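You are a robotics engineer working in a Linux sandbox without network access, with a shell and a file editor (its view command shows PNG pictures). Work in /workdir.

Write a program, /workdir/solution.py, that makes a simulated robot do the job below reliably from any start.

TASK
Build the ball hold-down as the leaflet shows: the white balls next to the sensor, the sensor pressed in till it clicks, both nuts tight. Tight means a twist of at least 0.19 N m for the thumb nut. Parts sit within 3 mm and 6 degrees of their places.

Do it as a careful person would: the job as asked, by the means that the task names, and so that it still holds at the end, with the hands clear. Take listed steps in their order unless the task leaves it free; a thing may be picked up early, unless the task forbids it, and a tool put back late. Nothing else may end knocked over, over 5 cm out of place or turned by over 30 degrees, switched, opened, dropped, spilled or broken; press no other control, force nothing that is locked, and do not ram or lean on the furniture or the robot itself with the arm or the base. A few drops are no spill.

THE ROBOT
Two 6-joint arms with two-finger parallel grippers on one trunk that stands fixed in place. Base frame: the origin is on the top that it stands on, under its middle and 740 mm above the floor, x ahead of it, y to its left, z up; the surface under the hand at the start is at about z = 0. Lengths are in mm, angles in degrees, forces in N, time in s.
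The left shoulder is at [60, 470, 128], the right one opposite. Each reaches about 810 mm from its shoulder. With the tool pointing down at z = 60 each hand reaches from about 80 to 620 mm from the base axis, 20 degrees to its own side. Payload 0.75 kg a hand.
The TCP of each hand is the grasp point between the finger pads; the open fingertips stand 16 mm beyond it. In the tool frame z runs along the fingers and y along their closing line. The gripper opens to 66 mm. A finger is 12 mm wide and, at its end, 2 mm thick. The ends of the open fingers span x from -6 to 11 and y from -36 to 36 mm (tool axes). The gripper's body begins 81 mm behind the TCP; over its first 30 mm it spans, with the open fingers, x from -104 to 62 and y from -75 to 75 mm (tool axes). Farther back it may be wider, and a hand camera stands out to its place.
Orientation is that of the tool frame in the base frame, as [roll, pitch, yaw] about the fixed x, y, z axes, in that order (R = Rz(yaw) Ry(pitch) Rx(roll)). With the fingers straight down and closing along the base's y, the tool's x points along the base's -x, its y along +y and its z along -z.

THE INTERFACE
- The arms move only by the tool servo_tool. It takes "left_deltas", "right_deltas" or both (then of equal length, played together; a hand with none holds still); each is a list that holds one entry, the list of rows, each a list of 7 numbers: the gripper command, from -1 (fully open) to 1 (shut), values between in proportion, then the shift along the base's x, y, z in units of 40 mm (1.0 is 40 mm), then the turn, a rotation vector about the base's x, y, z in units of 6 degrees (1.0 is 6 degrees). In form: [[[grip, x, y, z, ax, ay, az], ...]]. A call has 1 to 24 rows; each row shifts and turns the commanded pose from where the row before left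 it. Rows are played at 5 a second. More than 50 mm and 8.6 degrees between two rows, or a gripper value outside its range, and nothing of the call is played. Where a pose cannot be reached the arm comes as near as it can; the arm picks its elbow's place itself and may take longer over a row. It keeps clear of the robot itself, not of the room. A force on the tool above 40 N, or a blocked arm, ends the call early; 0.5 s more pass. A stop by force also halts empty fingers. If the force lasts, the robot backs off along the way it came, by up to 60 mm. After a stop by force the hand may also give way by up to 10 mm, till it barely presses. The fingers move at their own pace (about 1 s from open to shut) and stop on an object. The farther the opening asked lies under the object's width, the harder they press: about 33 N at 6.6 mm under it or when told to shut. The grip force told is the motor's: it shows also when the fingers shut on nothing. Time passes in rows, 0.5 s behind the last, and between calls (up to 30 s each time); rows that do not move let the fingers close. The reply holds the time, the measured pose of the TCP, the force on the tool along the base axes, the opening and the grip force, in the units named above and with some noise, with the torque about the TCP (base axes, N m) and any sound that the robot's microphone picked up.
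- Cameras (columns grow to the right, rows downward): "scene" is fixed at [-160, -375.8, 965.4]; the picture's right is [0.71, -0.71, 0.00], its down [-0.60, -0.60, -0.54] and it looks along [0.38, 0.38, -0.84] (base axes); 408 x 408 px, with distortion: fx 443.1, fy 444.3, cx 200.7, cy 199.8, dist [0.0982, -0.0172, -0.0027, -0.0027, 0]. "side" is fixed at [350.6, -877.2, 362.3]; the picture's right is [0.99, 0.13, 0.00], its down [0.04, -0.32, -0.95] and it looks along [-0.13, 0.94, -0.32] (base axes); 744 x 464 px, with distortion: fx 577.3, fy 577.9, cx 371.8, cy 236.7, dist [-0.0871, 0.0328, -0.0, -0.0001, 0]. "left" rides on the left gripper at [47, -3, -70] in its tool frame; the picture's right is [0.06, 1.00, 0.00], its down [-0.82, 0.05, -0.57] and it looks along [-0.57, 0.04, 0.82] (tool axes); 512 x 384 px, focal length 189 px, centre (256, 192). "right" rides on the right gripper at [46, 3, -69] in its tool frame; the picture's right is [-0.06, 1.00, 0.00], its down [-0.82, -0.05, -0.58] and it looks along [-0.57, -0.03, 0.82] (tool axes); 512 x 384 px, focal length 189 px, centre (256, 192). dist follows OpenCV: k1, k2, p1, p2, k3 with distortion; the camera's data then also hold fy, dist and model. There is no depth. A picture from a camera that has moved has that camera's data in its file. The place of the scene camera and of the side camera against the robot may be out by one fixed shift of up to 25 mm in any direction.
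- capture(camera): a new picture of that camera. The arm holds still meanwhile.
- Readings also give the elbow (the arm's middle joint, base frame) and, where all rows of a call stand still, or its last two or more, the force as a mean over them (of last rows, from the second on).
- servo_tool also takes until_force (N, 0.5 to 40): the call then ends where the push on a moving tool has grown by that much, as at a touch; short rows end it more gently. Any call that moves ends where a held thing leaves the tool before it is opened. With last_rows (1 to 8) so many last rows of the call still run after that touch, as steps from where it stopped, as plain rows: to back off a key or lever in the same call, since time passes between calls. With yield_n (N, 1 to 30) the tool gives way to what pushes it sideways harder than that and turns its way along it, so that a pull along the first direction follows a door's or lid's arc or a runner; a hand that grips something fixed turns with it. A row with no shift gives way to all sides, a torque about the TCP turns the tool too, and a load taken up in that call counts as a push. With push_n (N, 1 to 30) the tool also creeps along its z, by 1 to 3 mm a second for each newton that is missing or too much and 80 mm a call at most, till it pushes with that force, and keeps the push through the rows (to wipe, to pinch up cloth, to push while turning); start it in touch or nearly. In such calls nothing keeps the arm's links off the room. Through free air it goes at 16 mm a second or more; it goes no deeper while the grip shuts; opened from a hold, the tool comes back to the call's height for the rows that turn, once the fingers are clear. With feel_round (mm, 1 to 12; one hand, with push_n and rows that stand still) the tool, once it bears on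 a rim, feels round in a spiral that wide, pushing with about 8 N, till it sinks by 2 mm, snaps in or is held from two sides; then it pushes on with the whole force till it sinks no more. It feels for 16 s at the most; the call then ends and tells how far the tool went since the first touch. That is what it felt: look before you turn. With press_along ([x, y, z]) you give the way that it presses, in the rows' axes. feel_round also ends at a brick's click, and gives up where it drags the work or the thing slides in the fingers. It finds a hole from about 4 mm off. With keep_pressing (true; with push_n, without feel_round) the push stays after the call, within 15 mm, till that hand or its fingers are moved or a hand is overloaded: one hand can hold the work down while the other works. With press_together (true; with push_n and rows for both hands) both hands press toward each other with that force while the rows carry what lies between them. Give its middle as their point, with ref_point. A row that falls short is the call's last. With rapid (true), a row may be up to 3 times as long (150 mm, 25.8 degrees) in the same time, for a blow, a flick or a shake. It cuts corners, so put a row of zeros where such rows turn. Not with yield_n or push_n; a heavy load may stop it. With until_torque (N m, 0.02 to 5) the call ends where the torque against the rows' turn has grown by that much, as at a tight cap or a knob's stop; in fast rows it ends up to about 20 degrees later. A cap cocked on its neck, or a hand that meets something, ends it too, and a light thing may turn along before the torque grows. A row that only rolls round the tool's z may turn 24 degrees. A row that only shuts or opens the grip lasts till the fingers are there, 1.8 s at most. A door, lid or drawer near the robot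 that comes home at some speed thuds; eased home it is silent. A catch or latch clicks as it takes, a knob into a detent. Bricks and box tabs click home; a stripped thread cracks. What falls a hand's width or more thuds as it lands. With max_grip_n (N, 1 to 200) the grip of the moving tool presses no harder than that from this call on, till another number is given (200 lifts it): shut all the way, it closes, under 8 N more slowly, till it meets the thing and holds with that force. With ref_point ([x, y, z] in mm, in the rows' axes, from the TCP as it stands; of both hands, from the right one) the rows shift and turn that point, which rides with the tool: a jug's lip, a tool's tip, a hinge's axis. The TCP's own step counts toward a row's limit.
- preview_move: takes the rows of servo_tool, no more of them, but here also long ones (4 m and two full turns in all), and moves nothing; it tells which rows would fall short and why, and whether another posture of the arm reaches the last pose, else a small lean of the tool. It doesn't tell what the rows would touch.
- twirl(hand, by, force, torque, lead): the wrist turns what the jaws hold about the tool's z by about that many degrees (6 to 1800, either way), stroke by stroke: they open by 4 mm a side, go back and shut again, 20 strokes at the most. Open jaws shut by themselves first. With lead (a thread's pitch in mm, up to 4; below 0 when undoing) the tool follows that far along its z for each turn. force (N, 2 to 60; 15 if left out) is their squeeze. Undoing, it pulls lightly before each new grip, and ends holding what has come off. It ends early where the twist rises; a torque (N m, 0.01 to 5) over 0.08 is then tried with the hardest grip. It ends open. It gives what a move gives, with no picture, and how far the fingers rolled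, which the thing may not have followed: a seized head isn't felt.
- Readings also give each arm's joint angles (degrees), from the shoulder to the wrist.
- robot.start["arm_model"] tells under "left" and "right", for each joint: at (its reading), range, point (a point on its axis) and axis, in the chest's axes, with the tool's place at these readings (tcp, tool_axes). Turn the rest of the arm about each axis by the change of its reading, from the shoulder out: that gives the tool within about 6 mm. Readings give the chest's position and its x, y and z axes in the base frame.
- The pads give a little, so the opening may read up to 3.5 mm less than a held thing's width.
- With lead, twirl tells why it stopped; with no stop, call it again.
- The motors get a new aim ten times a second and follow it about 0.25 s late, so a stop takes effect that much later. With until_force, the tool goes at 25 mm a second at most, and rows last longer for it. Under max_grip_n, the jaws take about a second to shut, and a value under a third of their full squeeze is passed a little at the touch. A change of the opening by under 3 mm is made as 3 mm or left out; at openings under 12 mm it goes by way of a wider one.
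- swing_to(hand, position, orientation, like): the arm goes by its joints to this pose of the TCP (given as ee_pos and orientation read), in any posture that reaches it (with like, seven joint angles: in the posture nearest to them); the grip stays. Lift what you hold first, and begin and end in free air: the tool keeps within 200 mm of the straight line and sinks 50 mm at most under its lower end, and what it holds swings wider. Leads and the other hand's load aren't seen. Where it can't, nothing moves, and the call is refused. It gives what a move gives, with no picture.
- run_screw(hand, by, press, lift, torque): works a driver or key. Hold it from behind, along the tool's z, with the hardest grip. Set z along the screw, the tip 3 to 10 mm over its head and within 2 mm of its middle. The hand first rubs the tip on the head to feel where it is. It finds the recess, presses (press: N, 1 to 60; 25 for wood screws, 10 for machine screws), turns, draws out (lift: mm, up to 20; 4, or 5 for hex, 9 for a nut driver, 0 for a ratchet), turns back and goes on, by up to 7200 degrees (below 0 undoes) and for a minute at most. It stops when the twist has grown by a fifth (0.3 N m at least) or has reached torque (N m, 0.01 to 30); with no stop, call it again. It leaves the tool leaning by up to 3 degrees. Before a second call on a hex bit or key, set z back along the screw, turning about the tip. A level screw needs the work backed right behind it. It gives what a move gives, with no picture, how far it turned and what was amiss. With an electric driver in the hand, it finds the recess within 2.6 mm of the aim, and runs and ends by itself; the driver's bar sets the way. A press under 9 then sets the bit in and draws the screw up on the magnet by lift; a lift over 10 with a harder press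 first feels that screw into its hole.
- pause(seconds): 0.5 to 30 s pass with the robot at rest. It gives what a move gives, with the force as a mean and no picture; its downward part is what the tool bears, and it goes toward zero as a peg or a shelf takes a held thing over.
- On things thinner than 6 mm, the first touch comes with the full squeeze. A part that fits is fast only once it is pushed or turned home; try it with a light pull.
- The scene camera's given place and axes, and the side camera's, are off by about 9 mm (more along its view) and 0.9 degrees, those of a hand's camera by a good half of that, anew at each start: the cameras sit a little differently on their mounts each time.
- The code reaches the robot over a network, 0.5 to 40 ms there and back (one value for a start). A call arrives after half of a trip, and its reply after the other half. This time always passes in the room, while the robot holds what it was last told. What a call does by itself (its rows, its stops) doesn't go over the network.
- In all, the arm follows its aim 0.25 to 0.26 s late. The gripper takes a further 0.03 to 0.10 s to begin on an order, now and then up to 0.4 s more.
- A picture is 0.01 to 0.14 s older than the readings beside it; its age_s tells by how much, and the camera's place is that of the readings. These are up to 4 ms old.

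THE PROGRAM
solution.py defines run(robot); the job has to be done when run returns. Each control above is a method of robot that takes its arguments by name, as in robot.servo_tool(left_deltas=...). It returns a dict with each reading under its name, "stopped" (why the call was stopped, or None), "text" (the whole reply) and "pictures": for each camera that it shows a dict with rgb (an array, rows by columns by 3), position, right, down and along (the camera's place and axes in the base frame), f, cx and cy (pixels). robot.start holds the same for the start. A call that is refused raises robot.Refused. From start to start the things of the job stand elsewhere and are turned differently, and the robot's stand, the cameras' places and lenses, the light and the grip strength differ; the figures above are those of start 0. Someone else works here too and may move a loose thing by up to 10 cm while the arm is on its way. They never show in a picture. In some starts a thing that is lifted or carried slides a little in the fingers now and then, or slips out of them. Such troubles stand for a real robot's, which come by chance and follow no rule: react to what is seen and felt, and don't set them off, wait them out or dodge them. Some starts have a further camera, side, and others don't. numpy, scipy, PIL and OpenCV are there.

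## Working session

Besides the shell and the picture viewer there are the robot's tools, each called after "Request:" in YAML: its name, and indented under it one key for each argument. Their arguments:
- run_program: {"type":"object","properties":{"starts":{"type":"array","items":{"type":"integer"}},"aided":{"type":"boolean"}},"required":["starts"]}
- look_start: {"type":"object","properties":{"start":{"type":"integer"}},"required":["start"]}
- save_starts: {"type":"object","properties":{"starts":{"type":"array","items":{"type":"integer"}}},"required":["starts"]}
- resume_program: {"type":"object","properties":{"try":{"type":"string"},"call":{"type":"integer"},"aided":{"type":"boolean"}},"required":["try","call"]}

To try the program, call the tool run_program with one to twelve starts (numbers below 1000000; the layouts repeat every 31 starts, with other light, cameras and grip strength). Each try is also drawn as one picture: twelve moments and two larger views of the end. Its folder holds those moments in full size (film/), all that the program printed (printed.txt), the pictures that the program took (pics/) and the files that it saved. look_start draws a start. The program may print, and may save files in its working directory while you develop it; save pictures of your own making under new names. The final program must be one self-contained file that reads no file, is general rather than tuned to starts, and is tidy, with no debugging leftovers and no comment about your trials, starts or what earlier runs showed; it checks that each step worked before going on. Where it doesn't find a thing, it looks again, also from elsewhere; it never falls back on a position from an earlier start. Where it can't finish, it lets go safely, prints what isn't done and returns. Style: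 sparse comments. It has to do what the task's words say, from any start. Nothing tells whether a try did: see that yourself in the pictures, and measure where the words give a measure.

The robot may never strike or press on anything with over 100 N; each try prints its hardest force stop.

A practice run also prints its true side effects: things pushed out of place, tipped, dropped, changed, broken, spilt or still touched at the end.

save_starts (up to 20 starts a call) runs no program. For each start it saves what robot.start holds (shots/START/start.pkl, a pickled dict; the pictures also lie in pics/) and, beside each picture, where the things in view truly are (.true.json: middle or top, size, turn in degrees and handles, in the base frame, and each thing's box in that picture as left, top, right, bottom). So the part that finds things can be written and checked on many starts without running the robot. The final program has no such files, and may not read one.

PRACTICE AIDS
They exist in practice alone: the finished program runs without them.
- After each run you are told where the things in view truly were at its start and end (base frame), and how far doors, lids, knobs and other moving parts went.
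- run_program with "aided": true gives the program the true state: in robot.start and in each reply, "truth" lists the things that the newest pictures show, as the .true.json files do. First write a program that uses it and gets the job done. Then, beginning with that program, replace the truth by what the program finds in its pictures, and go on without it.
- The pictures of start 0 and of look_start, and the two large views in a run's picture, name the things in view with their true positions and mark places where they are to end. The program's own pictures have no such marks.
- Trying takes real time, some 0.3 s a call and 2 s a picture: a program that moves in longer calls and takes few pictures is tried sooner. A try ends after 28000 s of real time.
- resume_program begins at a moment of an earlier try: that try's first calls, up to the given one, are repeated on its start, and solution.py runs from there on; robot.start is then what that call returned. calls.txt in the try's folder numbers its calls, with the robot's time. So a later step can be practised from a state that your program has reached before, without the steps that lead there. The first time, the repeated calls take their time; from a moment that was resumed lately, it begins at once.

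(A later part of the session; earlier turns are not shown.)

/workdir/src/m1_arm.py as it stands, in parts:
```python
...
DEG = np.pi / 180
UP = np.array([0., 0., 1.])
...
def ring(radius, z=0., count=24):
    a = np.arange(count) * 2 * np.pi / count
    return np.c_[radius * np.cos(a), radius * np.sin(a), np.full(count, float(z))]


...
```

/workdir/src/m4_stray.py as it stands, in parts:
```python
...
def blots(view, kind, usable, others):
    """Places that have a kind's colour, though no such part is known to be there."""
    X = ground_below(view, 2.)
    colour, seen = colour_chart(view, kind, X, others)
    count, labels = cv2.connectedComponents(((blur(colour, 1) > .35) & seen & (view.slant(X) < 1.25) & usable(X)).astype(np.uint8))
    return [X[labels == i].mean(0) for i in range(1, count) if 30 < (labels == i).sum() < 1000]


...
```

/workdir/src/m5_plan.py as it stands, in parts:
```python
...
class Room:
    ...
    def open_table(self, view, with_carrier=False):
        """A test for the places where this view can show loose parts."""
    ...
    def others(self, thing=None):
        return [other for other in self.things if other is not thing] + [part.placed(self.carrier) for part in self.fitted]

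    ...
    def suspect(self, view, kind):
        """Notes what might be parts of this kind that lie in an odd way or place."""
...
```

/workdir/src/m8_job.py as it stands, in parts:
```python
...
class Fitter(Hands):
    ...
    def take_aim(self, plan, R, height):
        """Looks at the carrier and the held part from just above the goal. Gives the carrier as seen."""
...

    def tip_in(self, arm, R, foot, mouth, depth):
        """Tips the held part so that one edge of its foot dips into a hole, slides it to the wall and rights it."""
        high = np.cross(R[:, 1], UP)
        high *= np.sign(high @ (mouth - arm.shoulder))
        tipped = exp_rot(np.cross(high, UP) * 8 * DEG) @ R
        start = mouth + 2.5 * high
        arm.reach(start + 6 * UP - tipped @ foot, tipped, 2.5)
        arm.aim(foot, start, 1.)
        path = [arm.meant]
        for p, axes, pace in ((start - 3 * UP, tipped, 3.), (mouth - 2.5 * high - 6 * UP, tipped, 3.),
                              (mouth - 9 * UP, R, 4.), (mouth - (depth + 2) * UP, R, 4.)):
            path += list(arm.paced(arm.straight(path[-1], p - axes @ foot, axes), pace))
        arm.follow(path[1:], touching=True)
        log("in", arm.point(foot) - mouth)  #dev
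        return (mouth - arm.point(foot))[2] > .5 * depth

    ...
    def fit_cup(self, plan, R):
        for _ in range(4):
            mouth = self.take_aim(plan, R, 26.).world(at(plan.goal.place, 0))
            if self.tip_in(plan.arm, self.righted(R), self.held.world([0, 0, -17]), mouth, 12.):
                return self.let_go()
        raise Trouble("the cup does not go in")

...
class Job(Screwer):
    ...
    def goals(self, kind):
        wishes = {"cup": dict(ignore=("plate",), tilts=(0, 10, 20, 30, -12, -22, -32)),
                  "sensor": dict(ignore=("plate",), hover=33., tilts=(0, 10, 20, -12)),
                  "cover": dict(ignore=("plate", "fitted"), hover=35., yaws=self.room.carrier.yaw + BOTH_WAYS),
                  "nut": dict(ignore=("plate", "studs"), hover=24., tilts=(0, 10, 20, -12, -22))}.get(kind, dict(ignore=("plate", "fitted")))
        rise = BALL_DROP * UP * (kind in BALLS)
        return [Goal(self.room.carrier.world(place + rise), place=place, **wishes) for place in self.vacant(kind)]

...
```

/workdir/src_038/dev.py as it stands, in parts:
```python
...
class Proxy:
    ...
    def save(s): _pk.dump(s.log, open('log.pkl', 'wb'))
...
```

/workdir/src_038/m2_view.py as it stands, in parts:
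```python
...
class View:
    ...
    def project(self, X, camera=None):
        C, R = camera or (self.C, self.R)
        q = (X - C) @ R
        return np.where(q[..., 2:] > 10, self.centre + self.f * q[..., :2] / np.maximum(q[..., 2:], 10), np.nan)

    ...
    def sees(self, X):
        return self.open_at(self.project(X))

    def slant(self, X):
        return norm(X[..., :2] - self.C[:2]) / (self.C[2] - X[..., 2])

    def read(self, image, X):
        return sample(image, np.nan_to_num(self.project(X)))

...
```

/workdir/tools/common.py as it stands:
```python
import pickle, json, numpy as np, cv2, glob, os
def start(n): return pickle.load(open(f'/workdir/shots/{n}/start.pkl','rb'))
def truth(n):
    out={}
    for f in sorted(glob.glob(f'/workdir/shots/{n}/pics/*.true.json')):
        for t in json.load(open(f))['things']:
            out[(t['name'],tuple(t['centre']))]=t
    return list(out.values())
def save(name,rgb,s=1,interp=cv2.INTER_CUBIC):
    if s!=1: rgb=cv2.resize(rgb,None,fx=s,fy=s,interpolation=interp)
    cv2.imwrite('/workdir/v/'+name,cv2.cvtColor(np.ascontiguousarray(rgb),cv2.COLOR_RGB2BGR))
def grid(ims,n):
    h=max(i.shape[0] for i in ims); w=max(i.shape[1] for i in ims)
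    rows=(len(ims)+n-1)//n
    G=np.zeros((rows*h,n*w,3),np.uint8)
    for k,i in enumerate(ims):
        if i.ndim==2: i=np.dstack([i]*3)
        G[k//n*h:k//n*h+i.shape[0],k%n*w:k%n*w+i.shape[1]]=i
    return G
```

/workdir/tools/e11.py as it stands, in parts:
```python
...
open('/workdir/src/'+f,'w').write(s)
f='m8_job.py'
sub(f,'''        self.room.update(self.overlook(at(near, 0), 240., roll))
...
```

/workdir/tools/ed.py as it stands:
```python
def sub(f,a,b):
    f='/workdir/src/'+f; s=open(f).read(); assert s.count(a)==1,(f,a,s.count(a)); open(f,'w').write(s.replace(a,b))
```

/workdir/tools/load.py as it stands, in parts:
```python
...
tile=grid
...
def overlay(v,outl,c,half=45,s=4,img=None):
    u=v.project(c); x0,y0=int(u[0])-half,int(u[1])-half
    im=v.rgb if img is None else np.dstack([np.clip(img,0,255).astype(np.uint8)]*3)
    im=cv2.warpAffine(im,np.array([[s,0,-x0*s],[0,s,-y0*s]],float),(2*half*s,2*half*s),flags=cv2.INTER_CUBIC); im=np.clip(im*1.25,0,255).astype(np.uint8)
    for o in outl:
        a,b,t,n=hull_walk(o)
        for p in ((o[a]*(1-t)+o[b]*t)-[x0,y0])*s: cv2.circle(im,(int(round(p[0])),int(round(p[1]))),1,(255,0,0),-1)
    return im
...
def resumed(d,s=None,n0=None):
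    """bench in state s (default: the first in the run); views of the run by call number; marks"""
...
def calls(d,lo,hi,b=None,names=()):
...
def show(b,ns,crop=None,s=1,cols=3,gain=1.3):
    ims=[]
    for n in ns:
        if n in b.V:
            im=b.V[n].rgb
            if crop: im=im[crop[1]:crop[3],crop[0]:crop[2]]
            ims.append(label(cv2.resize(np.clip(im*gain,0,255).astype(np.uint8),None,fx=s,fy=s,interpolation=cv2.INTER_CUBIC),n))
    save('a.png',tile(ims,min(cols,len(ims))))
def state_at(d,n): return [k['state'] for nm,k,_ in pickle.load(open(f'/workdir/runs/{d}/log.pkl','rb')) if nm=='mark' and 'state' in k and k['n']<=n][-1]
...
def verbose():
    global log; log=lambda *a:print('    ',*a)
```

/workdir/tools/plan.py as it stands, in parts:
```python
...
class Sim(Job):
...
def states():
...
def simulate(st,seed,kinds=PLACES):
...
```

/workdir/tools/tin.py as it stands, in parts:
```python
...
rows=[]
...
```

```bash
cd /workdir/tools; cat plan.py; cat tin.py; cat load.py; cat ed.py; cat ../build.sh
```

```text
from load import *
import sys,collections
NM={'ball cup':'cup','steel ball':'steel','nylon ball':'white','thumb nut':'nut','ball cover':'cover'}
Arm.meets_itself=lambda a,q:False
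class Sim(Job):
    def travel(s,arm,goal,load=None):
        if s.busy not in (None,arm): s.travel(s.busy,s.home(s.busy))
        s.busy=arm; c=gripper_cloud(arm.opening); s.room.route(arm,goal,c if load is None else np.vstack([c,load])); arm.q=arm.meant=goal
    def overlook(s,*a): raise DeadEnd('no plan')
    def pick(s,plan):
        arm,t,R=plan.arm,plan.thing,plan.pick; arm.opening=OPEN; s.picks+=1
        s.travel(arm,arm.ik(t.p-R@plan.seat+HOVER*arm.way_up(t.p,R),R)); s.room.forget(t); s.held,s.plan=Thing(t.kind,plan.seat,R.T@t.R),plan; arm.opening=0; arm.width=WIDTH[t.kind]
        s.tilts.append((t.kind,round(np.arccos(-R[2,2])/DEG))); return True
    def set_down(s,plan):
        R=s.carry(plan); t=Thing(s.held.kind,plan.goal.p,R@s.held.R,trust=2); t.R=leaning(t.yaw,plan.goal.lean); s.room.things.append(t); s.held=None
def states():
    f='/workdir/v/states.pkl'; S=pickle.load(open(f,'rb')) if os.path.exists(f) else {}
    for d in runs('0'):
        n=int(d.split('start')[1].split('_')[0])%31
        if n in S or not(int(d[:3])>=32 or d[:3]=='008'): continue
        if d[:3]=='008':
            r=calibrated(d); b=Job.__new__(Job); b.arms=list(r.arms.values()); b.busy=b.arms[1]; b.room=room=Room(); room.carrier=toward_bracket(r.found,r.views); room.leaflet=spot_leaflet(r.views,r.found); V=r.views[2:]
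        else:
            try: b=resumed(d)
            except Exception: continue
            room=b.room; room.things=[]; V=list(b.V.values())[:22]
        for v in V: room.follow_tray(v)
        for v in V: room.update(v)
        S[n]=dump_state(b); pickle.dump(S,open(f,'wb'))
    return S
def simulate(st,seed,kinds=PLACES):
    b=load_state(None,pickle.loads(pickle.dumps(st))); b.__class__=Sim; b.picks=0; b.tilts=[]; rng=np.random.default_rng(seed)
    for a in b.arms: a.q=a.meant=b.home(a)
    if seed:
        for t in b.room.things:
            if t.kind in('sensor','nut','cover') or rng.random()<.3:
                for _ in range(30):
                    o=Thing(t.kind,t.p+at(rng.normal(0,45,2).clip(-75,75),0),turn(2,rng.uniform(0,6.3))@t.R)
                    if t.kind in BALLS: o.p[2]=12.5
                    if all(b.room.distance(at(p,8)[None],(t,'table'))>r+15 for p,r,_ in o.posts()): t.p,t.R=o.p,o.R; break
    for kind in PLACES:
        while b.vacant(kind):
            if kind not in kinds:
                b.room.things=[t for t in b.room.things if t.kind!=kind]; b.room.fitted.append(Thing(kind,np.array(b.vacant(kind)[0]),np.eye(3))); continue
            try:
                plan=b.fetch(kind,b.goals(kind)); b.carry(plan); b.held=None; b.room.fitted.append(Thing(kind,np.array(plan.goal.place),np.eye(3)))
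            except Trouble as e:
                return b,'%s %s leaflet %s'%(e,[(t.p.round().tolist(),b.room.leaflet.local(t.p).round().tolist()[:2],round(t.yaw/DEG)) for t in b.room.things if t.kind==kind][:2],(b.room.leaflet.origin.round(),round(b.room.leaflet.yaw/DEG)))
    sw=[max(np.ptp(b.sweep(a,at(p,52)))/DEG for a in b.arms) for p in b.room.carrier.world(STUDS)]
    return b,'ok sweeps %s'%np.round(sw)
if __name__=='__main__':
    for n,st in sorted(states().items()):
        for seed in eval(sys.argv[1]):
            t=time.time(); b,r=simulate(st,seed and seed*100+n,sys.argv[2].split(',') if len(sys.argv)>2 else PLACES)
            if not seed or not r.startswith('ok'): print(n,seed,b.picks,'%.0fs'%(time.time()-t),r,flush=True)
from load import *
import re
rows=[]
for d in runs('036')+runs('037')+runs('038'):
    L=pickle.load(open(f'/workdir/runs/{d}/log.pkl','rb')); b=resumed(d)
    lines=open(f'/workdir/runs/{d}/log.txt').read().split('\n')
    for i,l in enumerate(lines):
        m=re.match(r'\s*(\d+) in \[(.*)\]',l)
        if m:
            n=int(m[1]); v=np.array(m[2].split(),float); nm,k,rep=b.replies[n]; h='left' if 'left_deltas' in k else 'right'; a=b.arms[h=='right']; a.note(rep); R=a.pose()[1]
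            bad='TROUBLE' in lines[i+1] and int(lines[i+1].split()[0])<n+6
            rows.append((v[2],-np.arcsin(R[2,0])/DEG,bad,d,n,v))
rows.sort(key=lambda r:-r[0]); print(len(rows),np.percentile([r[0] for r in rows],[5,25,50,75,95]))
for r in rows[:34]: print('%.1f tilt %.0f'%r[:2],*r[2:])
print(np.unique(np.round(np.array([r[1] for r in rows])/10),return_counts=True))
from common import *
tile=grid
import time
exec(''.join(open(f).read() for f in sorted(glob.glob('/workdir/src/m[0-9]_*.py'))))
mark=lambda *a,**k:None
dump_state=lambda b:None
np.set_printoptions(suppress=True,linewidth=220,precision=2)
def unpack(r):
    r=dict(r); r['pictures']={k:{**p,'rgb':cv2.imdecode(p['rgb'],1)} for k,p in r.get('pictures',{}).items()}; return r
class R_: pass
def load(d):
    L=pickle.load(open(f'/workdir/runs/{d}/log.pkl','rb')); r=R_(); r.start=unpack(L[0][2]); r.log=L
    r.arms={h:Arm(r,h) for h in('left','right')}; r.views=[a.view_of(r.start['pictures'][h]) for h,a in r.arms.items()]; r.truth={}; n=0
    for v in r.views: v.moved=np.zeros(6); v.age=0; v.n=0
    for name,k,rep in L:
        if name not in('start','mark'): n+=1
        for t in rep.get('truth') or []: r.truth[(t['name'],tuple(t['centre']))]=t
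        if name=='capture':
            if k['camera'] in r.arms:
                a=r.arms[k['camera']]; p=unpack(rep)['pictures'][a.name]; v=a.view_of(p); v.moved=v.reading-(a.q-a.offset); v.age=p['age_s']; v.n=n; v.truth=rep.get('truth'); r.views.append(v)
        elif 'clock' in rep:
            for a in r.arms.values(): a.note(rep)
    r.truth=list(r.truth.values())
    c=[t for t in r.truth if t['name']=='ball carrier']
    if c: c=c[0]; yaw=c['yaw']*DEG; r.carrier=Frame(at(np.array(c['centre'])-19.5*turn(2,yaw)[:,0],26),yaw)
    return r
def runs(p): return sorted((os.path.basename(d) for d in glob.glob(f'/workdir/runs/{p}*')),key=lambda d:(d[:3],int(d.split('start')[1].split('_')[0])))
def calibrated(d):
    f=f'/workdir/v/cal_{d}.pkl'
    if os.path.exists(f): x,fr=pickle.load(open(f,'rb')); r=load(d); [a.recalibrate(y) for a,y in zip(r.arms.values(),x)]; r.found=Frame(*fr)
    else:
        r=load(d); S=[]
        for v in r.views[:24]:
            sc,fr=spot_plate(v); si=fr and plate_sighting(v,fr.facing(r.carrier.yaw))
            if si: S.append(si)
        r.found,mis=calibrate(list(r.arms.values()),S,r.carrier); print(d,mis.round(1),r.found.origin-r.carrier.origin)
        pickle.dump(([np.r_[a.offset,a.mount[0]-a.drawn_mount[0],log_rot(a.drawn_mount[1].T@a.mount[1])] for a in r.arms.values()],(r.found.origin,r.found.yaw)),open(f,'wb'))
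    for v in r.views: v.place()
    return r
def old005():
    L=pickle.load(open('/workdir/runs/005_start0/log.pkl','rb')); r=R_(); r.start=start(0); r.arms={h:Arm(r,h) for h in('left','right')}; V={}; S=[]
    r.carrier=Frame(np.array([332,59.5,26.]),-90*DEG)
    for e in L:
        if e['kind']=='cap' and e['h'] in r.arms:
            a=r.arms[e['h']]; a.note(e['r']); v=V[e['n']]=a.view_of(e['pictures'][e['h']]); sc,fr=spot_plate(v); si=fr and plate_sighting(v,fr.facing(r.carrier.yaw))
            if si: S.append(si)
    r.found,mis=calibrate(list(r.arms.values()),S,r.carrier)
    for v in V.values(): v.place()
    r.V=V; return r
def overlay(v,outl,c,half=45,s=4,img=None):
    u=v.project(c); x0,y0=int(u[0])-half,int(u[1])-half
    im=v.rgb if img is None else np.dstack([np.clip(img,0,255).astype(np.uint8)]*3)
    im=cv2.warpAffine(im,np.array([[s,0,-x0*s],[0,s,-y0*s]],float),(2*half*s,2*half*s),flags=cv2.INTER_CUBIC); im=np.clip(im*1.25,0,255).astype(np.uint8)
    for o in outl:
        a,b,t,n=hull_walk(o)
        for p in ((o[a]*(1-t)+o[b]*t)-[x0,y0])*s: cv2.circle(im,(int(round(p[0])),int(round(p[1]))),1,(255,0,0),-1)
    return im
def loaded(d):
    """a run with its calibration as the program had it"""
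    r=load(d); s=[k['state'] for n,k,_ in r.log if n=='mark' and k['tag']=='state'][0]
    for a,x in zip(r.arms.values(),s['arms']): a.q=a.q-a.offset+x['offset']; a.offset=x['offset']; a.mount=x['mount']
    for v in r.views: v.place()
    r.state=s; r.found=Frame(*s['carrier']); r.V={v.n:v for v in r.views}; return r
def label(im,t): im=np.ascontiguousarray(im).copy(); cv2.putText(im,str(t),(3,14),0,.5,(255,255,0)); return im
def pics(d,crop=None,s=1,gain=1.3,last=None,cols=4,name='a.png'):
    L=pickle.load(open(f'/workdir/runs/{d}/log.pkl','rb')); n=0; ims=[]
    for nm,k,rep in L:
        if nm not in('start','mark'): n+=1
        if nm=='capture':
            im=list(unpack(rep)['pictures'].values())[0]['rgb']
            if crop: im=im[crop[1]:crop[3],crop[0]:crop[2]]
            ims.append((n,cv2.resize(np.clip(im*gain,0,255).astype(np.uint8),None,fx=s,fy=s,interpolation=cv2.INTER_CUBIC)))
    if last is not None: ims=[x for x in ims if x[0] in last] if isinstance(last,(list,tuple,range)) else ims[-last:]
    save(name,tile([label(i,n) for n,i in ims],cols))
exec(open('/workdir/src/dev.py').read()); log=lambda *a:None; np.set_printoptions(suppress=True,linewidth=220,precision=2)
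def state_of(d,i=-1): return [k['state'] for n,k,_ in pickle.load(open(f'/workdir/runs/{d}/log.pkl','rb')) if n=='mark' and 'state' in k][i]
def resumed(d,s=None,n0=None):
    """bench in state s (default: the first in the run); views of the run by call number; marks"""
    L=pickle.load(open(f'/workdir/runs/{d}/log.pkl','rb')); b=load_state(None,s or state_of(d,0)); b.V={}; b.marks=[]; b.replies={}; n=n0 or 0
    for nm,k,rep in L:
        if nm=='mark': b.marks.append(k); continue
        if nm=='start': continue
        n+=1; b.replies[n]=(nm,k,rep)
        if nm=='capture':
            for a in b.arms:
                if a.name==k['camera']: b.V[n]=a.view_of(unpack(rep)['pictures'][a.name]); b.V[n].truth=rep.get('truth')
        elif 'clock' in rep:
            for a in b.arms: a.note(rep)
    return b
def calls(d,lo,hi,b=None,names=()):
    b=b or resumed(d); ms={}
    for m in b.marks: ms.setdefault(m['n'],[]).append(m)
    for n in range(lo,hi+1):
        if n not in b.replies: break
        nm,k,rep=b.replies[n]
        if nm=='servo_tool':
            h='left' if 'left_deltas' in k else 'right'; a=b.arms[h=='right']; a.note(rep); p,R=a.pose()
            print(n,h[0],len(k[h+'_deltas'][0]),*[f'{x}={y}' for x,y in k.items() if 'deltas' not in x and 'along' not in x],'tips',np.round(p+R@[3,0,16],1),'tilt %.0f'%(np.arccos(-R[2,2])/DEG),'F',rep[h+'_wrist_force'],'w',rep[h+'_gripper_width'],rep.get('heard') or '',rep['stopped'] or '',*[(t['centre'],t['tilt']) for t in rep.get('truth') or [] if any(x in t['name'] for x in names)])
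        else: print(n,nm,*k.values())
        for m in [m for m in ms.get(n,[]) if m['tag']!='plate']: print('     ',*[f'{x}={np.round(y,2) if not isinstance(y,(str,dict,bool,np.bool_)) and y is not None else y}' for x,y in m.items() if x not in('state','held','n')])
def show(b,ns,crop=None,s=1,cols=3,gain=1.3):
    ims=[]
    for n in ns:
        if n in b.V:
            im=b.V[n].rgb
            if crop: im=im[crop[1]:crop[3],crop[0]:crop[2]]
            ims.append(label(cv2.resize(np.clip(im*gain,0,255).astype(np.uint8),None,fx=s,fy=s,interpolation=cv2.INTER_CUBIC),n))
    save('a.png',tile(ims,min(cols,len(ims))))
def state_at(d,n): return [k['state'] for nm,k,_ in pickle.load(open(f'/workdir/runs/{d}/log.pkl','rb')) if nm=='mark' and 'state' in k and k['n']<=n][-1]
truths=lambda *a:''
def verbose():
    global log; log=lambda *a:print('    ',*a)
def sub(f,a,b):
    f='/workdir/src/'+f; s=open(f).read(); assert s.count(a)==1,(f,a,s.count(a)); open(f,'w').write(s.replace(a,b))
#!/bin/bash
# usage: build.sh [tail files]; no args = final program (lines ending in #dev are dropped)
cd /workdir/src
if [ $# = 0 ]; then cat m[0-9]_*.py | grep -v '#dev$' > ../solution.py; else cat m[0-9]_*.py dev.py "$@" > ../solution.py; fi
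python -m py_compile ../solution.py && wc -l ../solution.py
```

```bash
cd /workdir/tools; cat > e13.py <<'E'
from ed import sub
sub('m8_job.py','tilts=(0, 10, 20, 30, -12, -22, -32)),\n','tilts=(0, 10, 20, -12)),\n')
E
python e13.py; cat > pl2.py <<'E'
from plan import *
Sim.clear_doubts=lambda s,k:None
for n,st in sorted(states().items()):
    t=time.time(); b,r=simulate(st,0,['cup'])
    print(n,b.picks,'%.0fs'%(time.time()-t),r[:150],[x[1] for x in b.tilts],flush=True)
E
timeout 570 python pl2.py
```

```text
0 6 4s ok sweeps [300. 300.] [0, 0, 0, 0, 0, 12]
1 6 5s ok sweeps [300. 300.] [0, 0, 0, 0, 0, 12]
2 6 6s ok sweeps [300. 300.] [0, 0, 0, 0, 10, 12]
3 6 5s ok sweeps [300. 300.] [0, 0, 0, 0, 0, 12]
4 7 9s ok sweeps [300. 300.] [0, 0, 0, 0, 10, 22, 0]
5 7 9s ok sweeps [300. 300.] [0, 0, 0, 10, 10, 22, 20]
6 6 3s ok sweeps [300. 300.] [0, 0, 0, 0, 0, 20]
7 7 6s ok sweeps [300. 300.] [0, 0, 0, 0, 20, 22, 0]
8 6 5s ok sweeps [300. 300.] [0, 0, 0, 0, 0, 12]
9 6 4s ok sweeps [300. 300.] [0, 0, 0, 0, 0, 12]
10 6 5s ok sweeps [300. 300.] [0, 0, 0, 10, 12, 12]
11 7 9s ok sweeps [300. 300.] [0, 0, 0, 0, 0, 22, 0]
12 7 7s ok sweeps [130. 300.] [0, 0, 0, 10, 20, 22, 20]
13 6 5s ok sweeps [300. 300.] [0, 0, 0, 0, 0, 0]
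14 6 5s ok sweeps [300. 300.] [0, 0, 0, 0, 0, 12]
15 6 5s ok sweeps [300. 300.] [0, 0, 0, 0, 12, 10]
16 7 8s ok sweeps [300. 300.] [0, 0, 0, 0, 12, 22, 0]
17 7 9s ok sweeps [300. 300.] [0, 0, 0, 0, 0, 22, 0]
18 6 6s ok sweeps [300. 300.] [0, 0, 0, 10, 0, 12]
19 6 5s ok sweeps [150. 300.] [0, 0, 0, 0, 0, 12]
20 6 6s ok sweeps [300. 230.] [10, 10, 0, 10, 20, 20]
21 6 5s ok sweeps [300. 300.] [0, 0, 10, 10, 10, 12]
22 6 6s ok sweeps [300. 300.] [0, 0, 0, 0, 0, 12]
23 6 5s ok sweeps [300. 300.] [0, 0, 0, 0, 12, 0]
24 7 6s ok sweeps [300. 300.] [0, 0, 0, 0, 12, 22, 0]
25 6 4s ok sweeps [130. 300.] [0, 0, 0, 12, 12, 12]
26 7 7s ok sweeps [300. 300.] [0, 10, 10, 20, 20, 22, 20]
27 6 5s ok sweeps [300. 300.] [0, 0, 0, 0, 0, 0]
28 6 4s ok sweeps [300. 300.] [0, 0, 0, 0, 0, 12]
29 6 6s ok sweeps [300. 300.] [0, 0, 0, 12, 12, 12]
30 6 5s ok sweeps [300. 300.] [0, 0, 0, 0, 0, 12]
```

```bash
cd /workdir/tools; cat > tin2.py <<'E'
exec(open('tin.py').read().split('rows.sort')[0])
prev=None
for i,r in enumerate(rows):
    if r[0]>-8.6 and -16<r[1]<24: print('%.1f tilt %.0f'%r[:2],*r[2:],'next',rows[i+1][4],rows[i+1][5])
E
python tin2.py
```

```text
-1.6 tilt -2 False 036_start3 107 [ 0.  -2.5 -1.6] next 112 [ 0.3 -2.  -2. ]
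-2.0 tilt -5 False 036_start3 112 [ 0.3 -2.  -2. ] next 118 [ 0.2  0.3 -8.4]
-8.4 tilt -10 False 036_start3 118 [ 0.2  0.3 -8.4] next 139 [-0.2  0.  -9.5]
-8.3 tilt -1 False 037_start48 110 [-0.3 -0.5 -8.3] next 129 [  0.5   0.  -10.7]
-8.4 tilt -2 False 038_start52 59 [ 0.1  0.3 -8.4] next 74 [  0.6  -0.3 -10.6]
-5.2 tilt -2 False 038_start56 88 [-0.2 -0.  -5.2] next 94 [ -0.3   0.7 -10. ]
-2.3 tilt -1 False 038_start58 134 [ 0.2 -0.2 -2.3] next 143 [ 1.5 -3.5 -1.8]
-1.8 tilt -2 False 038_start58 143 [ 1.5 -3.5 -1.8] next 148 [ 0.4 -2.7 -1.6]
-1.6 tilt -3 False 038_start58 148 [ 0.4 -2.7 -1.6] next 153 [ 0.2 -2.4 -1.3]
-1.3 tilt -4 True 038_start58 153 [ 0.2 -2.4 -1.3] next 176 [  0.4   0.6 -10.7]
2.8 tilt 1 False 038_start59 102 [ 0.8 -4.2  2.8] next 106 [  0.2   0.2 -12.8]
```

```bash
cd /workdir/tools; python - <<'E'
from load import *
b=resumed('038_start58'); calls('038_start58',124,156,b,('zzz',))
show(b,[n for n in range(128,156) if n in b.V][:6],crop=(150,100,380,330),s=1.6,cols=3)
E
```

```text
124 capture left
      tag=close kind=cup upright=True p=[ 89.31 102.99  15.89] was=[ 89.02 103.28  17.  ] support=0.91
      tag=level kind=cup doubts=[0.22 1.42] count=1
125 l 4 tips [ 88.8 103.9  27.7] tilt 0 F [0.5, -0.7, 1.0] w 53.0  
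126 l 3 tips [ 88.4 103.4  11.2] tilt 0 F [1.0, -0.9, 0.6] w 53.0  
127 l 1 tips [ 88.2 103.9  10.7] tilt 0 F [-0.5, 1.0, 3.8] w 38.7  
128 l 5 tips [ 88.7 103.5  62.1] tilt 0 F [-0.7, 0.9, -1.9] w 38.7  
      tag=fetched kind=cup arm=left place=[-54. -27.   5.]
129 l 19 tips [322.8  -5.3  75.7] tilt 0 F [-2.1, 3.5, -1.0] w 38.7  
130 l 3 tips [322.6  -6.1  50.6] tilt 0 F [0.7, -0.7, 0.1] w 38.7  
131 capture left
      tag=hand x=[-0.33 -0.21  1.13  0.   -0.02 -0.  ] support=0.83
132 l 4 tips [324.9  -4.9  43.1] tilt 7 F [3.1, -4.5, -0.5] w 38.7  
133 l 2 tips [323.   -6.1  43.5] tilt 8 F [0.0, 0.1, -0.5] w 38.7  
134 l 18 tips [324.   -6.   35.2] tilt 1 F [-2.7, 5.8, 15.4] w 38.7  
135 l 4 tips [323.3  -8.   55.8] tilt 0 F [-0.5, -1.0, -0.8] w 38.7  
136 l 2 tips [322.6  -5.4  50.9] tilt 0 F [1.8, -4.3, 0.0] w 38.7  
137 capture left
      tag=hand x=[-0.06  0.03  0.15  0.   -0.02 -0.  ] support=0.78
138 l 3 tips [324.8  -5.2  43.7] tilt 6 F [2.0, -3.4, 0.2] w 38.7  
139 l 2 tips [322.8  -4.8  43.4] tilt 6 F [-0.9, 2.2, -0.5] w 38.7  
140 l 2 tips [324.   -6.9  44.4] tilt 6 F [0.5, -0.9, -1.0] w 38.7  
141 l 2 tips [321.8  -6.4  44.6] tilt 7 F [-0.9, 1.0, 0.1] w 38.7  
142 l 2 tips [322.3  -6.5  44.6] tilt 7 F [-0.9, 1.7, 0.1] w 38.7  
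143 l 18 tips [325.   -8.9  36. ] tilt 2 F [-1.2, 1.1, 15.2] w 38.7  
144 l 4 tips [324.1  -7.6  52.8] tilt 0 F [0.8, -0.1, -1.4] w 38.7  
145 capture left
      tag=hand x=[ 0.09 -0.05 -0.18 -0.   -0.03 -0.  ] support=0.81
146 l 3 tips [323.6  -5.2  41.6] tilt 4 F [3.5, -3.9, -0.7] w 38.7  
147 l 2 tips [324.1  -6.2  41.8] tilt 5 F [0.5, 0.3, -0.3] w 38.7  
148 l 17 tips [324.2  -8.5  36. ] tilt 3 F [-0.2, 1.0, 14.7] w 38.7  
149 l 4 tips [322.3  -7.8  53.1] tilt 0 F [0.2, 0.8, -1.6] w 38.7  
150 capture left
      tag=hand x=[ 0.19 -0.02 -0.44  0.   -0.01  0.  ] support=0.86
151 l 3 tips [322.8  -5.3  42.1] tilt 4 F [1.8, -4.2, -0.4] w 38.7  
152 l 2 tips [322.8  -7.3  42.1] tilt 4 F [-0.6, -0.2, -0.7] w 38.7  
153 l 17 tips [323.9  -8.2  36. ] tilt 4 F [-2.1, 2.7, 15.5] w 38.7  
      tag=trouble text=the cup does not go in
154 l 5 tips [323.3  -9.1  85.4] tilt 4 F [0.2, 0.2, -1.6] w 38.7  
155 l 1 tips [323.3  -9.2  85.7] tilt 4 F [0.2, 0.9, -1.3] w 38.7  
156 l 13 tips [140.3  91.7  59.2] tilt 4 F [0.6, -3.0, -0.4] w 38.7  
```

View /workdir/v/a.png

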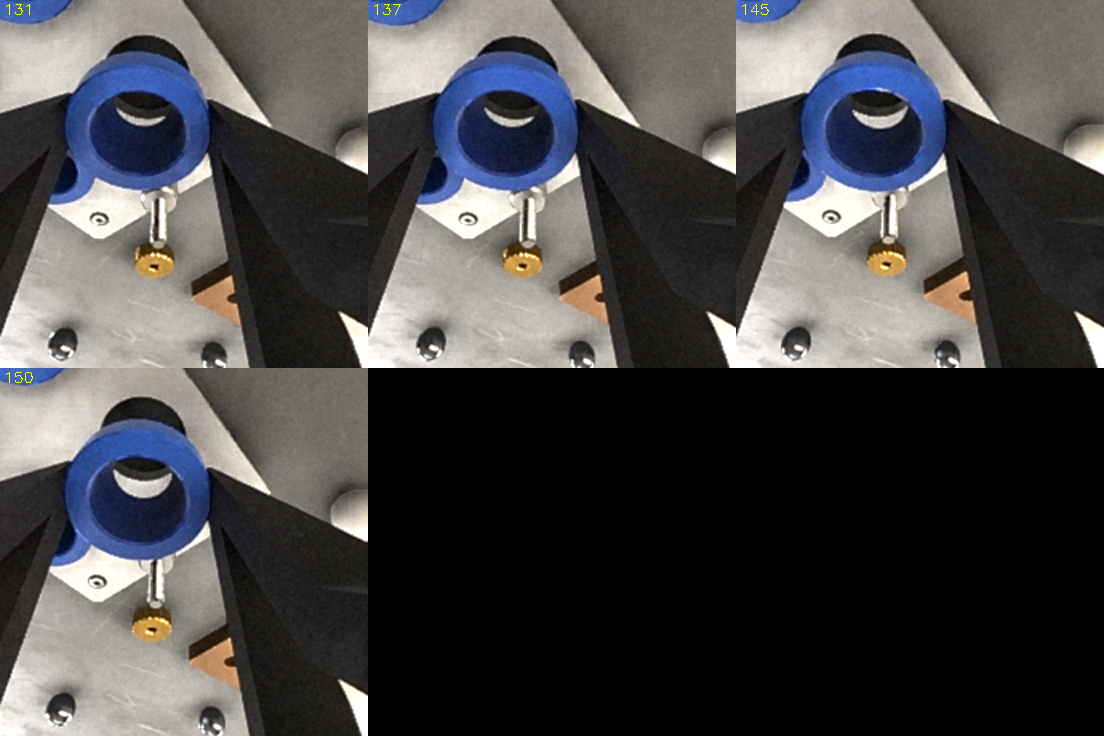

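```bash
cd /workdir/tools; cat > e14.py <<'E'
from ed import sub
sub('m8_job.py','def tip_in(self, arm, R, foot, mouth, depth):','def tip_in(self, arm, R, foot, mouth, depth, angle):')
sub('m8_job.py','np.cross(high, UP) * 8 * DEG','np.cross(high, UP) * angle')
sub('m8_job.py','''        for _ in range(4):
            mouth = self.take_aim(plan, R, 26.)''','''        for angle in np.array([8, 10, 13]) * DEG:
            mouth = self.take_aim(plan, R, 26.)''')
sub('m8_job.py','mouth, 12.):','mouth, 12., angle):')
E
python e14.py; cat > su.py <<'E'
from load import *
import sys
verbose()
for d,kind,lo,hi in [('038_start57','cup',135,175),('037_start51','nut',336,400),('038_start52','nut',324,349),('038_start58','nut',373,420),('038_start56','cup',150,175)]:
    st=state_at(d,lo+3); b=resumed(d,st); print(d,kind,[(t.kind,t.p.round().tolist()) for t in b.room.things if t.kind==kind],len(b.room.fitted))
    base=list(b.room.things)
    for n,v in b.V.items():
        if lo<=n<=hi:
            b.room.things=list(base); t0=time.time(); g=globals(); g['log']=lambda *a:None
            b.room.suspect(v,kind)
            tr=[(t['centre'],t['tilt']) for t in v.truth or [] if kind in t['name'] and t['tilt']>10]
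            new=b.room.things[len(base):]
            if new or tr: print('  ',n,'C',v.C.round(),'%.1fs'%(time.time()-t0),[(t.p.round().tolist(),round(t.lean/DEG),round(t.score,2)) for t in new],tr)
E
timeout 570 python su.py
```

```text
038_start57 cup [] 5
        fits [(28, -158, np.float64(4.0)), (28, -162, np.float64(4.0)), (27, -142, np.float64(4.0)), (27, -173, np.float64(4.0)), (175, -160, np.float64(3.1)), (176, 161, np.float64(3.1))] 0.87
   135 C [252. 246. 237.] 0.2s [([327.0, 263.0, 13.0], 180, np.float64(0.87))] [([332.0, 260.0, 11.0], 180)]
   138 C [287. -81. 243.] 0.1s [] [([332.0, 260.0, 11.0], 180)]
        fits [(22, -160, np.float64(4.3)), (22, 161, np.float64(4.2)), (22, 122, np.float64(4.3)), (22, -121, np.float64(4.3)), (176, -160, np.float64(2.0)), (175, 160, np.float64(2.0))] 0.90
   141 C [265. 266. 125.] 0.2s [([325.0, 264.0, 13.0], 180, np.float64(0.9))] [([332.0, 260.0, 11.0], 180)]
        fits [(28, 173, np.float64(3.9)), (177, 180, np.float64(3.1)), (27, 152, np.float64(3.9)), (28, 171, np.float64(3.9)), (176, 160, np.float64(3.1)), (28, 162, np.float64(3.9))] 0.84
   145 C [287. 293. 236.] 0.2s [([328.0, 266.0, 13.0], 180, np.float64(0.84))] [([332.0, 260.0, 11.0], 180)]
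   148 C [289. -81. 244.] 0.0s [] [([332.0, 260.0, 11.0], 180)]
        fits [(25, 120, np.float64(4.3)), (24, 81, np.float64(4.1)), (21, 42, np.float64(4.2)), (22, 3, np.float64(4.4)), (156, 120, np.float64(5.3)), (155, 80, np.float64(5.5))] 0.76
   151 C [346. 325. 127.] 0.1s [([331.0, 265.0, 13.0], 0, np.float64(0.76))] [([332.0, 260.0, 11.0], 180)]
        fits [(28, 155, np.float64(3.8)), (28, 155, np.float64(3.8)), (177, -180, np.float64(3.0)), (28, 166, np.float64(3.9)), (176, 160, np.float64(3.1)), (175, 121, np.float64(3.1))] 0.84
   155 C [288. 296. 235.] 0.2s [([329.0, 266.0, 13.0], 180, np.float64(0.84))] [([332.0, 260.0, 11.0], 180)]
   158 C [292. -82. 245.] 0.1s [] [([332.0, 260.0, 11.0], 180)]
        fits [(25, 120, np.float64(4.2)), (24, 81, np.float64(4.1)), (22, 41, np.float64(4.2)), (23, 3, np.float64(4.3)), (159, 120, np.float64(5.1)), (157, 80, np.float64(5.0))] 0.75
   161 C [343. 322. 126.] 0.1s [([330.0, 265.0, 13.0], 0, np.float64(0.75))] [([332.0, 260.0, 11.0], 180)]
        fits [(28, 161, np.float64(3.9)), (176, 180, np.float64(3.1)), (28, 156, np.float64(3.9)), (28, 166, np.float64(3.9)), (176, 160, np.float64(3.2)), (28, 157, np.float64(3.9))] 0.85
   165 C [288. 294. 237.] 0.2s [([329.0, 266.0, 13.0], 180, np.float64(0.85))] [([332.0, 260.0, 11.0], 180)]
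   168 C [286. -79. 244.] 0.0s [] [([332.0, 260.0, 11.0], 180)]
        fits [(24, 120, np.float64(4.2)), (23, 81, np.float64(4.1)), (21, 41, np.float64(4.2)), (22, 2, np.float64(4.3)), (152, -58, np.float64(6.2)), (160, 80, np.float64(4.6))] 0.75
   171 C [345. 325. 126.] 0.1s [([331.0, 265.0, 13.0], 0, np.float64(0.75))] [([332.0, 260.0, 11.0], 180)]
        fits [(177, 180, np.float64(3.1)), (27, 162, np.float64(3.9)), (27, 161, np.float64(3.9)), (27, 172, np.float64(4.0)), (27, 162, np.float64(3.9)), (176, 160, np.float64(3.3))] 0.85
   175 C [289. 295. 237.] 0.2s [([329.0, 266.0, 13.0], 180, np.float64(0.85))] [([332.0, 260.0, 11.0], 180)]
037_start51 nut [] 15
        fits [(171, 180, np.float64(1.8)), (8, 0, np.float64(1.6)), (9, 162, np.float64(1.7)), (16, -160, np.float64(1.6)), (10, 180, np.float64(1.7)), (177, 0, np.float64(1.8))] 0.89
   336 C [368. -90. 224.] 0.2s [([414.0, -89.0, 13.0], 180, np.float64(0.89))] [([412.0, -90.0, 7.0], 180)]
        fits [(165, 141, np.float64(1.7)), (13, 162, np.float64(1.8)), (17, 122, np.float64(1.8)), (13, -122, np.float64(1.8)), (14, 142, np.float64(1.8)), (162, 161, np.float64(1.8))] 0.90
   338 C [ 190. -130.  242.] 0.2s [([411.0, -90.0, 13.0], 180, np.float64(0.9))] [([412.0, -90.0, 7.0], 180)]
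        fits [(18, -79, np.float64(1.6)), (17, -118, np.float64(1.6)), (21, -40, np.float64(1.6)), (18, -158, np.float64(1.6)), (151, 110, np.float64(2.2)), (150, 64, np.float64(2.2))] 0.89
   340 C [ 414. -142.  134.] 0.1s [([416.0, -91.0, 13.0], 180, np.float64(0.89))] [([412.0, -90.0, 7.0], 180)]
        fits [(6, 0, np.float64(2.8)), (177, -180, np.float64(2.6)), (3, 81, np.float64(3.1)), (9, -2, np.float64(2.5)), (177, 0, np.float64(2.5)), (6, 180, np.float64(2.8))] 0.91
   347 C [  74. -117.  155.] 0.2s [([136.0, -71.0, 38.0], 180, np.float64(0.91))] [([112.0, -87.0, 78.0], 180)]
        fits [(22, 2, np.float64(3.3)), (68, 52, np.float64(3.3)), (61, 56, np.float64(3.5)), (60, 102, np.float64(3.0)), (173, 0, np.float64(3.1)), (118, -140, np.float64(3.5))] 0.90
   358 C [  76. -116.  152.] 0.1s [([132.0, -71.0, 38.0], 60, np.float64(0.9))] [([113.0, -86.0, 76.0], 169)]
        fits [(167, -100, np.float64(1.7)), (18, -119, np.float64(1.8)), (165, -139, np.float64(1.7)), (17, -80, np.float64(1.8)), (17, -100, np.float64(1.8)), (162, -119, np.float64(1.7))] 0.89
   368 C [ 113. -130.  238.] 0.2s [([179.0, 80.0, 13.0], 180, np.float64(0.89))] [([177.0, 86.0, 7.0], 180)]
        fits [(89, 24, np.float64(0.9)), (86, -125, np.float64(0.7)), (157, -49, np.float64(0.5)), (123, -120, np.float64(1.4)), (94, -135, np.float64(1.8)), (121, 32, np.float64(0.9))] 0.94
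   370 C [ 192. -130.  242.] 0.2s [([180.0, 80.0, 13.0], 180, np.float64(0.94))] [([177.0, 86.0, 7.0], 180)]
        fits [(14, -118, np.float64(1.5)), (15, -79, np.float64(1.5)), (13, -158, np.float64(1.5)), (11, -41, np.float64(1.5)), (170, -119, np.float64(1.9)), (160, -80, np.float64(2.0))] 0.90
   372 C [163.  23. 128.] 0.2s [([180.0, 84.0, 13.0], 180, np.float64(0.9))] [([177.0, 86.0, 7.0], 180)]
        fits [(67, 157, np.float64(3.5)), (61, 72, np.float64(4.0)), (82, 110, np.float64(3.8)), (5, 39, np.float64(3.1)), (107, -18, np.float64(3.4)), (110, -91, np.float64(4.0))] 0.92
   379 C [ 122. -149.  146.] 0.2s [([109.0, -49.0, 38.0], 180, np.float64(0.92))] [([110.0, -86.0, 77.0], 180)]
        fits [(113, 102, np.float64(2.0)), (38, 142, np.float64(3.3)), (32, 147, np.float64(3.4)), (80, -75, np.float64(2.6)), (80, -74, np.float64(2.6)), (95, -61, np.float64(3.0))] 0.87
   394 C [ 120. -144.  138.] 0.2s [([110.0, -53.0, 38.0], 90, np.float64(0.87))] [([109.0, -81.0, 70.0], 144)]
038_start52 nut [] 15
        fits [(10, 0, np.float64(1.4)), (164, -179, np.float64(1.4)), (15, -38, np.float64(1.3)), (161, -20, np.float64(1.4)), (165, 1, np.float64(1.4)), (19, -180, np.float64(1.4))] 0.89
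   324 C [ 338. -115.  235.] 0.2s [([400.0, -176.0, 13.0], 180, np.float64(0.89))] [([398.0, -178.0, 7.0], 180)]
   326 C [301. -61. 242.] 0.0s [] [([398.0, -178.0, 7.0], 180)]
        fits [(175, 180, np.float64(0.9)), (9, -160, np.float64(0.8)), (8, 161, np.float64(0.8)), (7, 0, np.float64(0.8)), (7, 180, np.float64(0.8)), (175, -160, np.float64(0.9))] 0.92
   328 C [ 352. -215.  120.] 0.2s [([397.0, -179.0, 13.0], 180, np.float64(0.92))] [([398.0, -178.0, 7.0], 180)]
        fits [(85, 7, np.float64(5.4)), (89, -98, np.float64(5.1)), (11, 37, np.float64(4.6)), (72, -97, np.float64(4.9)), (161, 79, np.float64(4.9)), (86, 78, np.float64(5.0))] 0.80
   335 C [350.  -3. 137.] 0.2s [([423.0, 120.0, 13.0], 180, np.float64(0.8))] [([383.0, 50.0, 75.0], 179)]
   345 C [355.  89. 235.] 0.0s [] [([199.0, 150.0, 7.0], 180)]
   347 C [306.  16. 242.] 0.0s [] [([199.0, 150.0, 7.0], 180)]
        fits [(173, -180, np.float64(1.1)), (8, 0, np.float64(1.1)), (6, 80, np.float64(1.1)), (6, 122, np.float64(1.1)), (6, -180, np.float64(1.1)), (174, 0, np.float64(1.2))] 0.92
   349 C [190. 181. 129.] 0.1s [([199.0, 150.0, 13.0], 180, np.float64(0.92))] [([199.0, 150.0, 7.0], 180)]
038_start58 nut [] 15
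        fits [(110, -153, np.float64(1.5)), (106, -152, np.float64(1.4)), (77, 28, np.float64(1.9)), (106, -153, np.float64(1.4)), (60, 20, np.float64(2.5)), (76, 28, np.float64(1.9))] 0.84
   373 C [274. 182. 235.] 0.2s [([230.0, 46.0, 13.0], 90, np.float64(0.84))] [([235.0, 45.0, 13.0], 90)]
        fits [(103, -150, np.float64(0.8)), (104, -150, np.float64(1.0)), (84, 29, np.float64(2.2)), (82, 31, np.float64(2.3)), (78, 30, np.float64(2.6)), (81, 31, np.float64(2.4))] 0.91
        fits [(75, -2, np.float64(9.0)), (77, 161, np.float64(9.2)), (81, 168, np.float64(8.8)), (79, 1, np.float64(8.9)), (84, 173, np.float64(8.8)), (85, 0, np.float64(8.6))] 0.31
        fits [(93, 6, np.float64(9.0)), (71, 163, np.float64(9.4)), (77, 164, np.float64(9.3)), (68, 172, np.float64(9.4)), (78, 163, np.float64(9.3)), (90, -6, np.float64(8.9))] 0.33
   375 C [279.  89. 242.] 0.4s [([230.0, 46.0, 13.0], 90, np.float64(0.91))] [([235.0, 45.0, 13.0], 90)]
        fits [(56, 176, np.float64(10.8)), (95, -6, np.float64(10.5)), (63, 166, np.float64(10.3)), (87, 6, np.float64(10.2)), (106, -12, np.float64(10.4)), (69, 161, np.float64(10.2))] 0.29
        fits [(97, -151, np.float64(1.1)), (88, 32, np.float64(1.9)), (88, 32, np.float64(2.2)), (98, -152, np.float64(1.0)), (89, 33, np.float64(2.2)), (97, -151, np.float64(1.1))] 0.91
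   377 C [219. 141. 236.] 0.2s [([231.0, 47.0, 13.0], 90, np.float64(0.91))] [([235.0, 45.0, 13.0], 90)]
   379 C [366. 132. 238.] 0.0s [] [([235.0, 45.0, 13.0], 90)]
   381 C [205. 321. 237.] 0.0s [] [([235.0, 45.0, 13.0], 90)]
   383 C [356. 308. 236.] 0.0s [] [([235.0, 45.0, 13.0], 90)]
        fits [(60, 175, np.float64(10.0)), (97, 13, np.float64(9.8)), (101, 24, np.float64(9.5)), (62, 178, np.float64(10.0)), (115, 23, np.float64(9.9)), (56, -163, np.float64(10.2))] 0.25
   385 C [100.  64. 240.] 0.1s [] [([235.0, 45.0, 13.0], 90)]
        fits [(91, 39, np.float64(1.6)), (87, -140, np.float64(1.4)), (46, -173, np.float64(1.7)), (132, 8, np.float64(1.5)), (88, -140, np.float64(1.4)), (90, 42, np.float64(1.6))] 0.87
   388 C [ 220. -138.  235.] 0.1s [([232.0, 48.0, 13.0], 90, np.float64(0.87))] [([235.0, 45.0, 13.0], 90)]
        fits [(99, -157, np.float64(3.1)), (79, 23, np.float64(1.8)), (74, 27, np.float64(2.5)), (104, -163, np.float64(3.7)), (75, 23, np.float64(1.8)), (104, -156, np.float64(2.0))] 0.81
   390 C [ 368. -131.  237.] 0.2s [([231.0, 48.0, 13.0], 90, np.float64(0.81))] [([235.0, 45.0, 13.0], 90)]
   393 C [421. 123. 196.] 0.0s [] [([235.0, 45.0, 13.0], 90)]
   395 C [ 77. 335. 234.] 0.0s [] [([235.0, 45.0, 13.0], 90)]
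   397 C [498. 344. 226.] 0.0s [] [([235.0, 45.0, 13.0], 90)]
        fits [(113, 7, np.float64(8.1)), (84, -144, np.float64(8.7)), (58, -157, np.float64(9.3)), (141, -82, np.float64(10.2)), (59, -177, np.float64(8.8)), (73, 28, np.float64(9.7))] 0.33
   399 C [113. -16. 226.] 0.2s [] [([235.0, 45.0, 13.0], 90)]
   401 C [187. 471. 234.] 0.0s [] [([235.0, 45.0, 13.0], 90)]
   403 C [352. 475. 234.] 0.0s [] [([235.0, 45.0, 13.0], 90)]
   406 C [ 421. -122.  195.] 0.0s [] [([235.0, 45.0, 13.0], 90)]
   407 C [ 421. -121.  195.] 0.0s [] [([235.0, 45.0, 13.0], 90)]
   410 C [511. 477. 238.] 0.0s [] [([235.0, 45.0, 13.0], 90)]
        fits [(95, 3, np.float64(7.3)), (61, -95, np.float64(7.3)), (113, 76, np.float64(7.2)), (85, 179, np.float64(7.3)), (88, 165, np.float64(7.3)), (112, 90, np.float64(7.2))] 0.39
        fits [(118, 78, np.float64(6.2)), (64, -144, np.float64(6.3)), (118, 79, np.float64(6.2)), (131, 79, np.float64(6.3)), (61, -137, np.float64(6.3)), (118, 77, np.float64(6.2))] 0.56
        fits [(117, 80, np.float64(7.1)), (57, -106, np.float64(7.2)), (62, -105, np.float64(7.2)), (123, 65, np.float64(7.1)), (50, -107, np.float64(7.3)), (113, 62, np.float64(7.2))] 0.47
        fits [(136, 84, np.float64(7.5)), (66, -165, np.float64(7.3)), (59, -92, np.float64(7.2)), (122, 56, np.float64(7.3)), (54, -85, np.float64(7.2)), (123, 63, np.float64(7.2))] 0.54
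   413 C [ 206. -321.  234.] 0.6s [] [([235.0, 45.0, 13.0], 90)]
        fits [(42, 68, np.float64(17.0)), (170, -180, np.float64(16.6)), (1, 160, np.float64(17.0)), (167, 62, np.float64(16.7)), (168, 1, np.float64(16.5)), (12, 179, np.float64(17.3))] 0.74
   415 C [ 357. -310.  237.] 0.2s [([295.0, -174.0, 13.0], 180, np.float64(0.74))] [([235.0, 45.0, 13.0], 90)]
        fits [(130, 72, np.float64(5.8)), (42, -123, np.float64(5.6)), (112, 73, np.float64(5.7)), (54, 171, np.float64(5.8)), (50, -127, np.float64(5.4)), (132, 57, np.float64(5.4))] 0.45
   417 C [  77. -332.  235.] 0.2s [] [([235.0, 45.0, 13.0], 90)]
   419 C [ 538. -370.  226.] 0.0s [] [([235.0, 45.0, 13.0], 90)]
038_start56 cup [] 5
        fits [(178, 180, np.float64(1.3)), (11, 0, np.float64(2.7)), (11, 159, np.float64(2.7)), (14, 120, np.float64(2.7)), (12, -179, np.float64(2.7)), (179, 0, np.float64(1.3))] 0.91
   154 C [217. 186. 177.] 0.2s [([217.0, 179.0, 38.0], 180, np.float64(0.91))] [([214.0, 176.0, 32.0], 20)]
        fits [(18, -1, np.float64(2.6)), (16, -120, np.float64(2.6)), (16, -82, np.float64(2.5)), (167, -180, np.float64(2.0)), (167, 1, np.float64(2.0)), (168, -118, np.float64(2.0))] 0.89
   158 C [191. 220. 232.] 0.2s [([217.0, 179.0, 38.0], 180, np.float64(0.89))] [([214.0, 176.0, 32.0], 20)]
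        fits [(10, -80, np.float64(2.4)), (9, -41, np.float64(2.4)), (12, -119, np.float64(2.4)), (9, -53, np.float64(2.4)), (171, -82, np.float64(1.8)), (170, -42, np.float64(1.8))] 0.88
   160 C [244. 191. 243.] 0.2s [([218.0, 179.0, 38.0], 180, np.float64(0.88))] [([214.0, 176.0, 32.0], 20)]
   162 C [219. 140. 237.] 0.0s [] [([214.0, 176.0, 32.0], 20)]
   164 C [205. 322. 237.] 0.0s [] [([214.0, 176.0, 32.0], 20)]
        fits [(19, -158, np.float64(2.0)), (19, -120, np.float64(2.0)), (19, 164, np.float64(2.0)), (169, -179, np.float64(3.5)), (168, -159, np.float64(3.2)), (164, -115, np.float64(3.4))] 0.87
   166 C [ 53. 137. 235.] 0.2s [([217.0, 178.0, 38.0], 0, np.float64(0.87))] [([214.0, 176.0, 32.0], 20)]
   168 C [ 76. 334. 235.] 0.0s [] [([214.0, 176.0, 32.0], 20)]
   170 C [313.  84. 228.] 0.0s [] [([214.0, 176.0, 32.0], 20)]
   172 C [357. 308. 235.] 0.0s [] [([214.0, 176.0, 32.0], 20)]
   175 C [ 222. -139.  236.] 0.0s [] [([214.0, 176.0, 32.0], 20)]
```

```bash
cd /workdir/tools; python - <<'E'
from load import *
b=resumed('038_start58',state_at('038_start58',376)); ims=[overlay(b.V[415],[],np.array([295,-174,13.]),60,3)]
b=resumed('038_start52',state_at('038_start52',327))
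for n in (345,347,326):
    v=b.V[n]; p=np.array([199,150,10.]) if n>330 else np.array([398,-178,10.]); print(n,v.project(p),v.sees(p),v.slant(p),b.room.open_table(v,True)(p),np.sort(v.read(v.warm,p+ring(8)))[::4],blots(v,'nut',b.room.open_table(v,True),b.room.others()))
    if np.isfinite(v.project(p)).all(): ims.append(overlay(v,[],p,60,3))
save('a.png',tile(ims,4))
E
```

```text
345 [  58.36 -460.37] False 0.7462457312061876 True [0.01 0.02 0.03 0.03 0.03 0.03] []
347 [ 202.16 -608.33] False 0.7390730635235881 True [-0.    0.01  0.02  0.02  0.02  0.03] []
326 [ 64.29 -44.08] False 0.6572520920218379 True [-0.02 -0.01 -0.01 -0.01 -0.    0.  ] []
```

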